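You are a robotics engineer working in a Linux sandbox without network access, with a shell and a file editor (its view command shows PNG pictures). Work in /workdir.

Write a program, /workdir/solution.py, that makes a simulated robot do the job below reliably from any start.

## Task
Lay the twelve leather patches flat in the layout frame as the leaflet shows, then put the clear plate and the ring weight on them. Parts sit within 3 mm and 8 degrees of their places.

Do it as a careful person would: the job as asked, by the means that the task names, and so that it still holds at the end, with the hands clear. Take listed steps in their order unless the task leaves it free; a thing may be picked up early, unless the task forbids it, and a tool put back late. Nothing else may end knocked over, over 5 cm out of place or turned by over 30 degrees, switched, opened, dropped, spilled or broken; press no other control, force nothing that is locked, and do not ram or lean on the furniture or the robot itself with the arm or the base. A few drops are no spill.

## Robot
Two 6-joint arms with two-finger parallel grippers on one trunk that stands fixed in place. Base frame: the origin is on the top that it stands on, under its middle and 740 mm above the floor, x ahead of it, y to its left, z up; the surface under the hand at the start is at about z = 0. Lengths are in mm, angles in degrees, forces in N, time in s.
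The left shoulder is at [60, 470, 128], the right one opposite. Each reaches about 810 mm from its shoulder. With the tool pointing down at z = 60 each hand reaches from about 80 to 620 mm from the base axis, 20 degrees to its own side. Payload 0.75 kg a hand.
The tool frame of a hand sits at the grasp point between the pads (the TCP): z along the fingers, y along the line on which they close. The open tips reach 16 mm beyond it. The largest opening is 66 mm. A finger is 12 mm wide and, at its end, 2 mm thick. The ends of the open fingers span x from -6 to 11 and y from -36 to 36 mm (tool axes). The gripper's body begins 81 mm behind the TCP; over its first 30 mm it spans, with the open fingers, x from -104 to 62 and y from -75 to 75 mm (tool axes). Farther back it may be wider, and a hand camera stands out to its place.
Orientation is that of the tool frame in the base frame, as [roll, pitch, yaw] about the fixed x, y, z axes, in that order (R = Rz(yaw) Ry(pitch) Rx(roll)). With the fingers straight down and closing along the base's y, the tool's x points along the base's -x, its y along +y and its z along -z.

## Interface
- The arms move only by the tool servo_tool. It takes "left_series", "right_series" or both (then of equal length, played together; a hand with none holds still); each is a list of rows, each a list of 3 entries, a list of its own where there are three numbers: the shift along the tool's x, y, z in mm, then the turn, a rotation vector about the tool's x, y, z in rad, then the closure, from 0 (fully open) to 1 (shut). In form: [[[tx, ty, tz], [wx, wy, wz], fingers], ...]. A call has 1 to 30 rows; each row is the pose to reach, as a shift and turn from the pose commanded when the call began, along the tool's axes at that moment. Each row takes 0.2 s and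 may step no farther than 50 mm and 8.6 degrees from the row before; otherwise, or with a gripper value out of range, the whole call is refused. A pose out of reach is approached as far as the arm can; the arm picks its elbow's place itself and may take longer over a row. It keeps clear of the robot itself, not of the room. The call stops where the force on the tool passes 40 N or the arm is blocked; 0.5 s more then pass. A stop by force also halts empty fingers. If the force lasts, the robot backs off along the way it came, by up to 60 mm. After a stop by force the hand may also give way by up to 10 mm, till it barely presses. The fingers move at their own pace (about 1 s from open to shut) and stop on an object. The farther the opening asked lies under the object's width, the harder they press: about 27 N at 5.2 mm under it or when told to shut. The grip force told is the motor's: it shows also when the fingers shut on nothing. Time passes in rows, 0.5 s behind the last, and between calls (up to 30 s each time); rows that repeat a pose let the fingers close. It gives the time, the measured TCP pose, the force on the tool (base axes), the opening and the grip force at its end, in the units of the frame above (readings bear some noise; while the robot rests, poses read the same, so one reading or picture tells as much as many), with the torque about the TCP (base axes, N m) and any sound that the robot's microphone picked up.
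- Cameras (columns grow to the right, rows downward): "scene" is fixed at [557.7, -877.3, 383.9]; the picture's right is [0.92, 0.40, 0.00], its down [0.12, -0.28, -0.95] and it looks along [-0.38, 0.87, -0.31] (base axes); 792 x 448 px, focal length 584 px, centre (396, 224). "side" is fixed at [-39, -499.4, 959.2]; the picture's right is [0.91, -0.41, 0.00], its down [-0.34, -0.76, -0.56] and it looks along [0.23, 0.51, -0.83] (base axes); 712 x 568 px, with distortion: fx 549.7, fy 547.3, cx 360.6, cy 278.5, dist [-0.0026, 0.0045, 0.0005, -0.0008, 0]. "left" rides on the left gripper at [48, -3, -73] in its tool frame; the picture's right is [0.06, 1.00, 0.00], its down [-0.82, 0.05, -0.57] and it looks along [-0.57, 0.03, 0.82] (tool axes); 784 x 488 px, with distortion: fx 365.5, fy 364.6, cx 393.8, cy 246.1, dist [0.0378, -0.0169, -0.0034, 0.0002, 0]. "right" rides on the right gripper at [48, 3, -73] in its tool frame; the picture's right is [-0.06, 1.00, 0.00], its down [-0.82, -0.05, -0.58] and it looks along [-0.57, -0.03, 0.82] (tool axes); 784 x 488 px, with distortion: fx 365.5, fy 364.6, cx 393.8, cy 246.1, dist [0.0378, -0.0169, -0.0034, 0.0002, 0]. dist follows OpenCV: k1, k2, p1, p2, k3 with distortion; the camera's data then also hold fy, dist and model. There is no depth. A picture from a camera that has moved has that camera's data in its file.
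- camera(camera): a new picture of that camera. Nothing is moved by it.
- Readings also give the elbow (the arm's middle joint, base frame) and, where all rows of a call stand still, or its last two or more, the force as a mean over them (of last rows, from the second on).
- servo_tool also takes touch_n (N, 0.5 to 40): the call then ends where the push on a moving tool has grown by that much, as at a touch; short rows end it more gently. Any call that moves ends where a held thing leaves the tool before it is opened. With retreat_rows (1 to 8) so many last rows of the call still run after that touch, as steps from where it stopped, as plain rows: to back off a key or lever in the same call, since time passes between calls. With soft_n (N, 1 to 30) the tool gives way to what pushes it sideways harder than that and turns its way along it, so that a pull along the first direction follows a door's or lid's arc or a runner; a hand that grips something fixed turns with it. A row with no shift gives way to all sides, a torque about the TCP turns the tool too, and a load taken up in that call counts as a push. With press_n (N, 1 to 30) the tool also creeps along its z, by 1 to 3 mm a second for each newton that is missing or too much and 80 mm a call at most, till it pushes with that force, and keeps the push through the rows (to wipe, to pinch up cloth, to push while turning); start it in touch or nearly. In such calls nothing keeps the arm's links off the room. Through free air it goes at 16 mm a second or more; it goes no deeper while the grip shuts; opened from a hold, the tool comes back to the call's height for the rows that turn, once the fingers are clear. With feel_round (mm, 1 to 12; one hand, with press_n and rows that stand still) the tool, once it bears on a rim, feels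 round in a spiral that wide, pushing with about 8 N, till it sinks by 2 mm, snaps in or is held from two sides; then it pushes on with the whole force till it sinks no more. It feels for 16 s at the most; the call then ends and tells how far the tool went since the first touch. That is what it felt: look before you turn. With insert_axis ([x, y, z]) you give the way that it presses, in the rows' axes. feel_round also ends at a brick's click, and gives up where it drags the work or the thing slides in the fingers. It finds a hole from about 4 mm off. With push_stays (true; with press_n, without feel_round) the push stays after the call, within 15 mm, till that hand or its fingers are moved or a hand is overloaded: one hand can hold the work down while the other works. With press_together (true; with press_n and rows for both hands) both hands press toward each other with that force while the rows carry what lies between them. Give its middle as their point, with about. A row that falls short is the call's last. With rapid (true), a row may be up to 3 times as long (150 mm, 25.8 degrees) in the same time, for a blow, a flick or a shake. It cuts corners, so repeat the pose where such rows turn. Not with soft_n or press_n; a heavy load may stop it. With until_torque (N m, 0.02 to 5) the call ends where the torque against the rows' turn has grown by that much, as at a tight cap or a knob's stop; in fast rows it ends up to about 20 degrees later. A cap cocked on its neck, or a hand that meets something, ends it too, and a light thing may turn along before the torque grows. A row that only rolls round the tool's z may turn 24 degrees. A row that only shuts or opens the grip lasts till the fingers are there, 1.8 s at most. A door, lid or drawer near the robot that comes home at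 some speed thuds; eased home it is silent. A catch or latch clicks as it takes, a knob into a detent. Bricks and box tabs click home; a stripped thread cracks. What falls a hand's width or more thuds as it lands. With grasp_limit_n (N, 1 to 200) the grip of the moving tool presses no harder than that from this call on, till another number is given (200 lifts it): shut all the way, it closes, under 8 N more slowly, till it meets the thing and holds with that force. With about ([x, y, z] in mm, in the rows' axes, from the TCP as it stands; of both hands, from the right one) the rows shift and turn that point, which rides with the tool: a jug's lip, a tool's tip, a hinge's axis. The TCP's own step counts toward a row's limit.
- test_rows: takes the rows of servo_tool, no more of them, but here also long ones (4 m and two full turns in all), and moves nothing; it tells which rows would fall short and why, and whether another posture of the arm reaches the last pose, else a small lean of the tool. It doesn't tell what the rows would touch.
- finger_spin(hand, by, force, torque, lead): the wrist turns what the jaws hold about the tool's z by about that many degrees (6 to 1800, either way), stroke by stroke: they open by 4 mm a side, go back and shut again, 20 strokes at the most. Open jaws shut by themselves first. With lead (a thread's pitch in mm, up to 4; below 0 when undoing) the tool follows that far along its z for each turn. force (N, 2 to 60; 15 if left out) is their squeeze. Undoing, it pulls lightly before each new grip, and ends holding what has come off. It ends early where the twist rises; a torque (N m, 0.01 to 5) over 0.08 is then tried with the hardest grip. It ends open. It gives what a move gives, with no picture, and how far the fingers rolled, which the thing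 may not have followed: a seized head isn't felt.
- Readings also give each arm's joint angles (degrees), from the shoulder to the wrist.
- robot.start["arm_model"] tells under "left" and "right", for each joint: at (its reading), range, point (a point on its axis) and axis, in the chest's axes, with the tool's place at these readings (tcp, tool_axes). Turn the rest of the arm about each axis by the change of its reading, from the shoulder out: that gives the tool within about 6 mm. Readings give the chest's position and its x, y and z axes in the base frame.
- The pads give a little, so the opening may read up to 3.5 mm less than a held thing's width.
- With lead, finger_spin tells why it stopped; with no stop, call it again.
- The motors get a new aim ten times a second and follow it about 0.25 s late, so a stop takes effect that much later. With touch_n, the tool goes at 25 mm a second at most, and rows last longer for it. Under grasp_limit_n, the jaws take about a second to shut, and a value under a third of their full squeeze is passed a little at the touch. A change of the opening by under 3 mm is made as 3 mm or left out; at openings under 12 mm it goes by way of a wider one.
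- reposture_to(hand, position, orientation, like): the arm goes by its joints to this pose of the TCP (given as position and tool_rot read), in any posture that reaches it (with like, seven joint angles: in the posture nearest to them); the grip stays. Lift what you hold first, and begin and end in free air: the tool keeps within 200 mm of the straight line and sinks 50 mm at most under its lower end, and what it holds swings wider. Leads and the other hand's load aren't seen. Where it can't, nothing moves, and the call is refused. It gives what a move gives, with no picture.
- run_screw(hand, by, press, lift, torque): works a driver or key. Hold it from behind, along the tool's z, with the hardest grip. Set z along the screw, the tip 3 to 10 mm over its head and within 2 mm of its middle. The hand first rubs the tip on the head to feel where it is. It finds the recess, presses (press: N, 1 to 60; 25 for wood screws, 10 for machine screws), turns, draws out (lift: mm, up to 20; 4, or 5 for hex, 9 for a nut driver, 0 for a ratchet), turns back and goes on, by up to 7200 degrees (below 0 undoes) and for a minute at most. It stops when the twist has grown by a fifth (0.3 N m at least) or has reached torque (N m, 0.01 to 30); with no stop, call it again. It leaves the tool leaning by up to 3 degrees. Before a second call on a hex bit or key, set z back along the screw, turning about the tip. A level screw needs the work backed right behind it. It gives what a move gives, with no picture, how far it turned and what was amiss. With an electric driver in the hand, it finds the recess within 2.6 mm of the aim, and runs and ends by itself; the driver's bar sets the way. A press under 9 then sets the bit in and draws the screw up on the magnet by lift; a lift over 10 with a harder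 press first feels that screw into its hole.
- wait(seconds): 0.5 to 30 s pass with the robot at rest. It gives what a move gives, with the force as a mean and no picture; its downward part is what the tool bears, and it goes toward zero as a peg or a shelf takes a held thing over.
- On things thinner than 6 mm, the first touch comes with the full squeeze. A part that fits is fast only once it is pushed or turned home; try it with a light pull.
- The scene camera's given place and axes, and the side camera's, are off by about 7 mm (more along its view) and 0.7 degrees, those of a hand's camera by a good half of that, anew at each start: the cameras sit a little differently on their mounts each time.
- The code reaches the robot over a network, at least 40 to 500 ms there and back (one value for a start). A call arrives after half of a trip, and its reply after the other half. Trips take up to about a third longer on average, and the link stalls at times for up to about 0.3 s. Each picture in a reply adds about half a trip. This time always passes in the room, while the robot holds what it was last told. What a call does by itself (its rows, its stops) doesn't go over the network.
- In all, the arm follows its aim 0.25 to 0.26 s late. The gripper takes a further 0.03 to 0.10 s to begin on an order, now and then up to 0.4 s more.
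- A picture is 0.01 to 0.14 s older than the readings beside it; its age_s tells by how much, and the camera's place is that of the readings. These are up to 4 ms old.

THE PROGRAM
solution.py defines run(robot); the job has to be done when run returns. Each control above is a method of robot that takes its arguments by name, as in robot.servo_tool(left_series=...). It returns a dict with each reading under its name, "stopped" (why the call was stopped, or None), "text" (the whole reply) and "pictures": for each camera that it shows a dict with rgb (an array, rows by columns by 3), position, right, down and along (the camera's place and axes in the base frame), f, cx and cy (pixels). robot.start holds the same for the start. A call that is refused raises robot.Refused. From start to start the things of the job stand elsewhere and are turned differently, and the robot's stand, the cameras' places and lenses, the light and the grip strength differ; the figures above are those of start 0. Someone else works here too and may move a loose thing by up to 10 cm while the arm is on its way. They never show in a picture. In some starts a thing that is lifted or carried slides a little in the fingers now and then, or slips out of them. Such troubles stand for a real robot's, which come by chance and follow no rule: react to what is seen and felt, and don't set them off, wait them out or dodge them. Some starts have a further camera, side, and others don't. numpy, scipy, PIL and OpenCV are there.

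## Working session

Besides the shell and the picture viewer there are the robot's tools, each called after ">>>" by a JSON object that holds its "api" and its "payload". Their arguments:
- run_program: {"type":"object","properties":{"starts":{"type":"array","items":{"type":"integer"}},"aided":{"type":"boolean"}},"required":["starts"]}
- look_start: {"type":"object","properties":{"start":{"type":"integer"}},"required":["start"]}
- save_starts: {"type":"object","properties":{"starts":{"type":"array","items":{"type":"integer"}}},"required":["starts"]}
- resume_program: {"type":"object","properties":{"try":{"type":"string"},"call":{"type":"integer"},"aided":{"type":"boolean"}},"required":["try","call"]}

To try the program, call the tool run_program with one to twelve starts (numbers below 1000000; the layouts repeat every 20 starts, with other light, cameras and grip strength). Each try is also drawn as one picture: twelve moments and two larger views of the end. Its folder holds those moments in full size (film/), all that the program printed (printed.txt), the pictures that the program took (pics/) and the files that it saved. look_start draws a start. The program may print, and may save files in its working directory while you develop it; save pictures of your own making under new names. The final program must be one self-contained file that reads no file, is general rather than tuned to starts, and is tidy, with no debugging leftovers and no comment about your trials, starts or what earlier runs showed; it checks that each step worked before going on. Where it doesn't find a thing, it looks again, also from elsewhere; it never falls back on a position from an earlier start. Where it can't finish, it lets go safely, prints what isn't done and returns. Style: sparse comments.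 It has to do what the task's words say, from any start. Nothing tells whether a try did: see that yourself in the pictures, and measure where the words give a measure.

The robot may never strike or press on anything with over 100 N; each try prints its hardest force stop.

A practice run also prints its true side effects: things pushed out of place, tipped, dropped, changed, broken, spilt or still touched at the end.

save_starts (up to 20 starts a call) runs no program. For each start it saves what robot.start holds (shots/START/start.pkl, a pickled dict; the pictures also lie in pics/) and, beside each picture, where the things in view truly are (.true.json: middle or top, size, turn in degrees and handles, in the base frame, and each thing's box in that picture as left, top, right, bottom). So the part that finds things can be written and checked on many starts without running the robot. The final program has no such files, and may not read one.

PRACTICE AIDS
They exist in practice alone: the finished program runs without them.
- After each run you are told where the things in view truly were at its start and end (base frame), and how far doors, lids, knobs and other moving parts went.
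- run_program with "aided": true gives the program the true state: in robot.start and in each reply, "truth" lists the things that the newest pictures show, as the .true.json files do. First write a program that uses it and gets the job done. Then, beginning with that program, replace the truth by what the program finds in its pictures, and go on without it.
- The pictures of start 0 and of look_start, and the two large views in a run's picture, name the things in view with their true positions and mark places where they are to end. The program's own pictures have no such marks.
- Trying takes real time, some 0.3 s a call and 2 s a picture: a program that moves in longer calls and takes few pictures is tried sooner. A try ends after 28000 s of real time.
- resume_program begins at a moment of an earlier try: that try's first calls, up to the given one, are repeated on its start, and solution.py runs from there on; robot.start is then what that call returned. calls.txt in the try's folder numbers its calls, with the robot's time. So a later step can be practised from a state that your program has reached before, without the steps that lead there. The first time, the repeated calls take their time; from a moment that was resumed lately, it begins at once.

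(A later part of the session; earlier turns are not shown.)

View /workdir/tmp/mend.png

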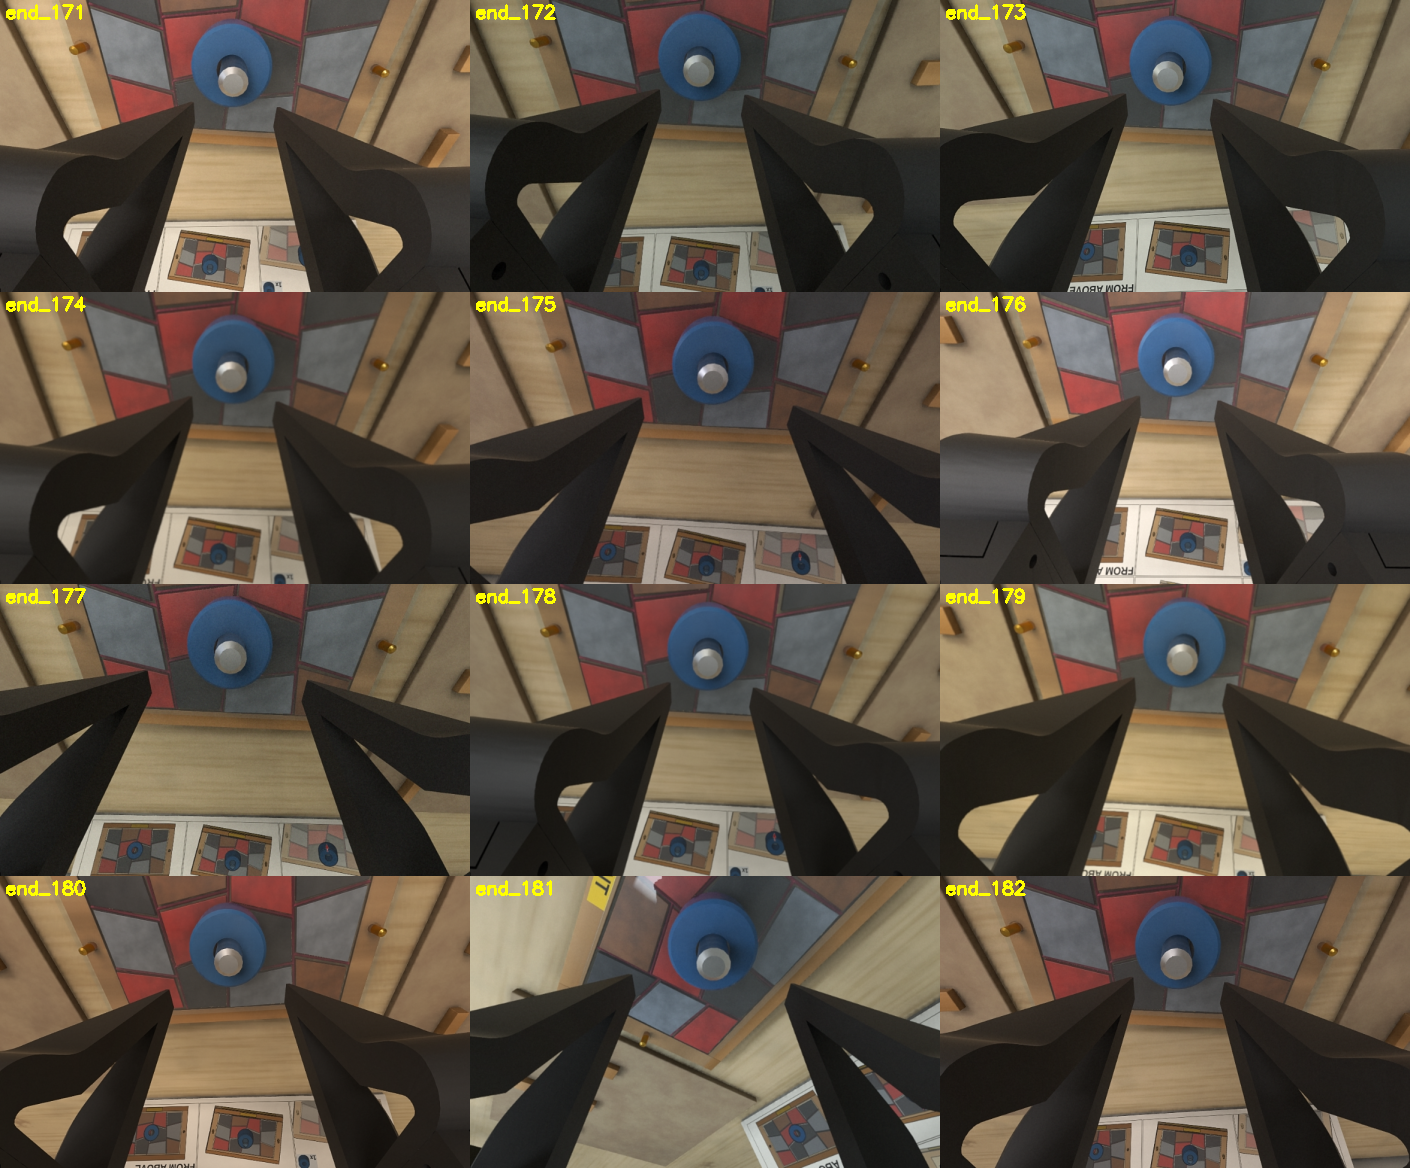

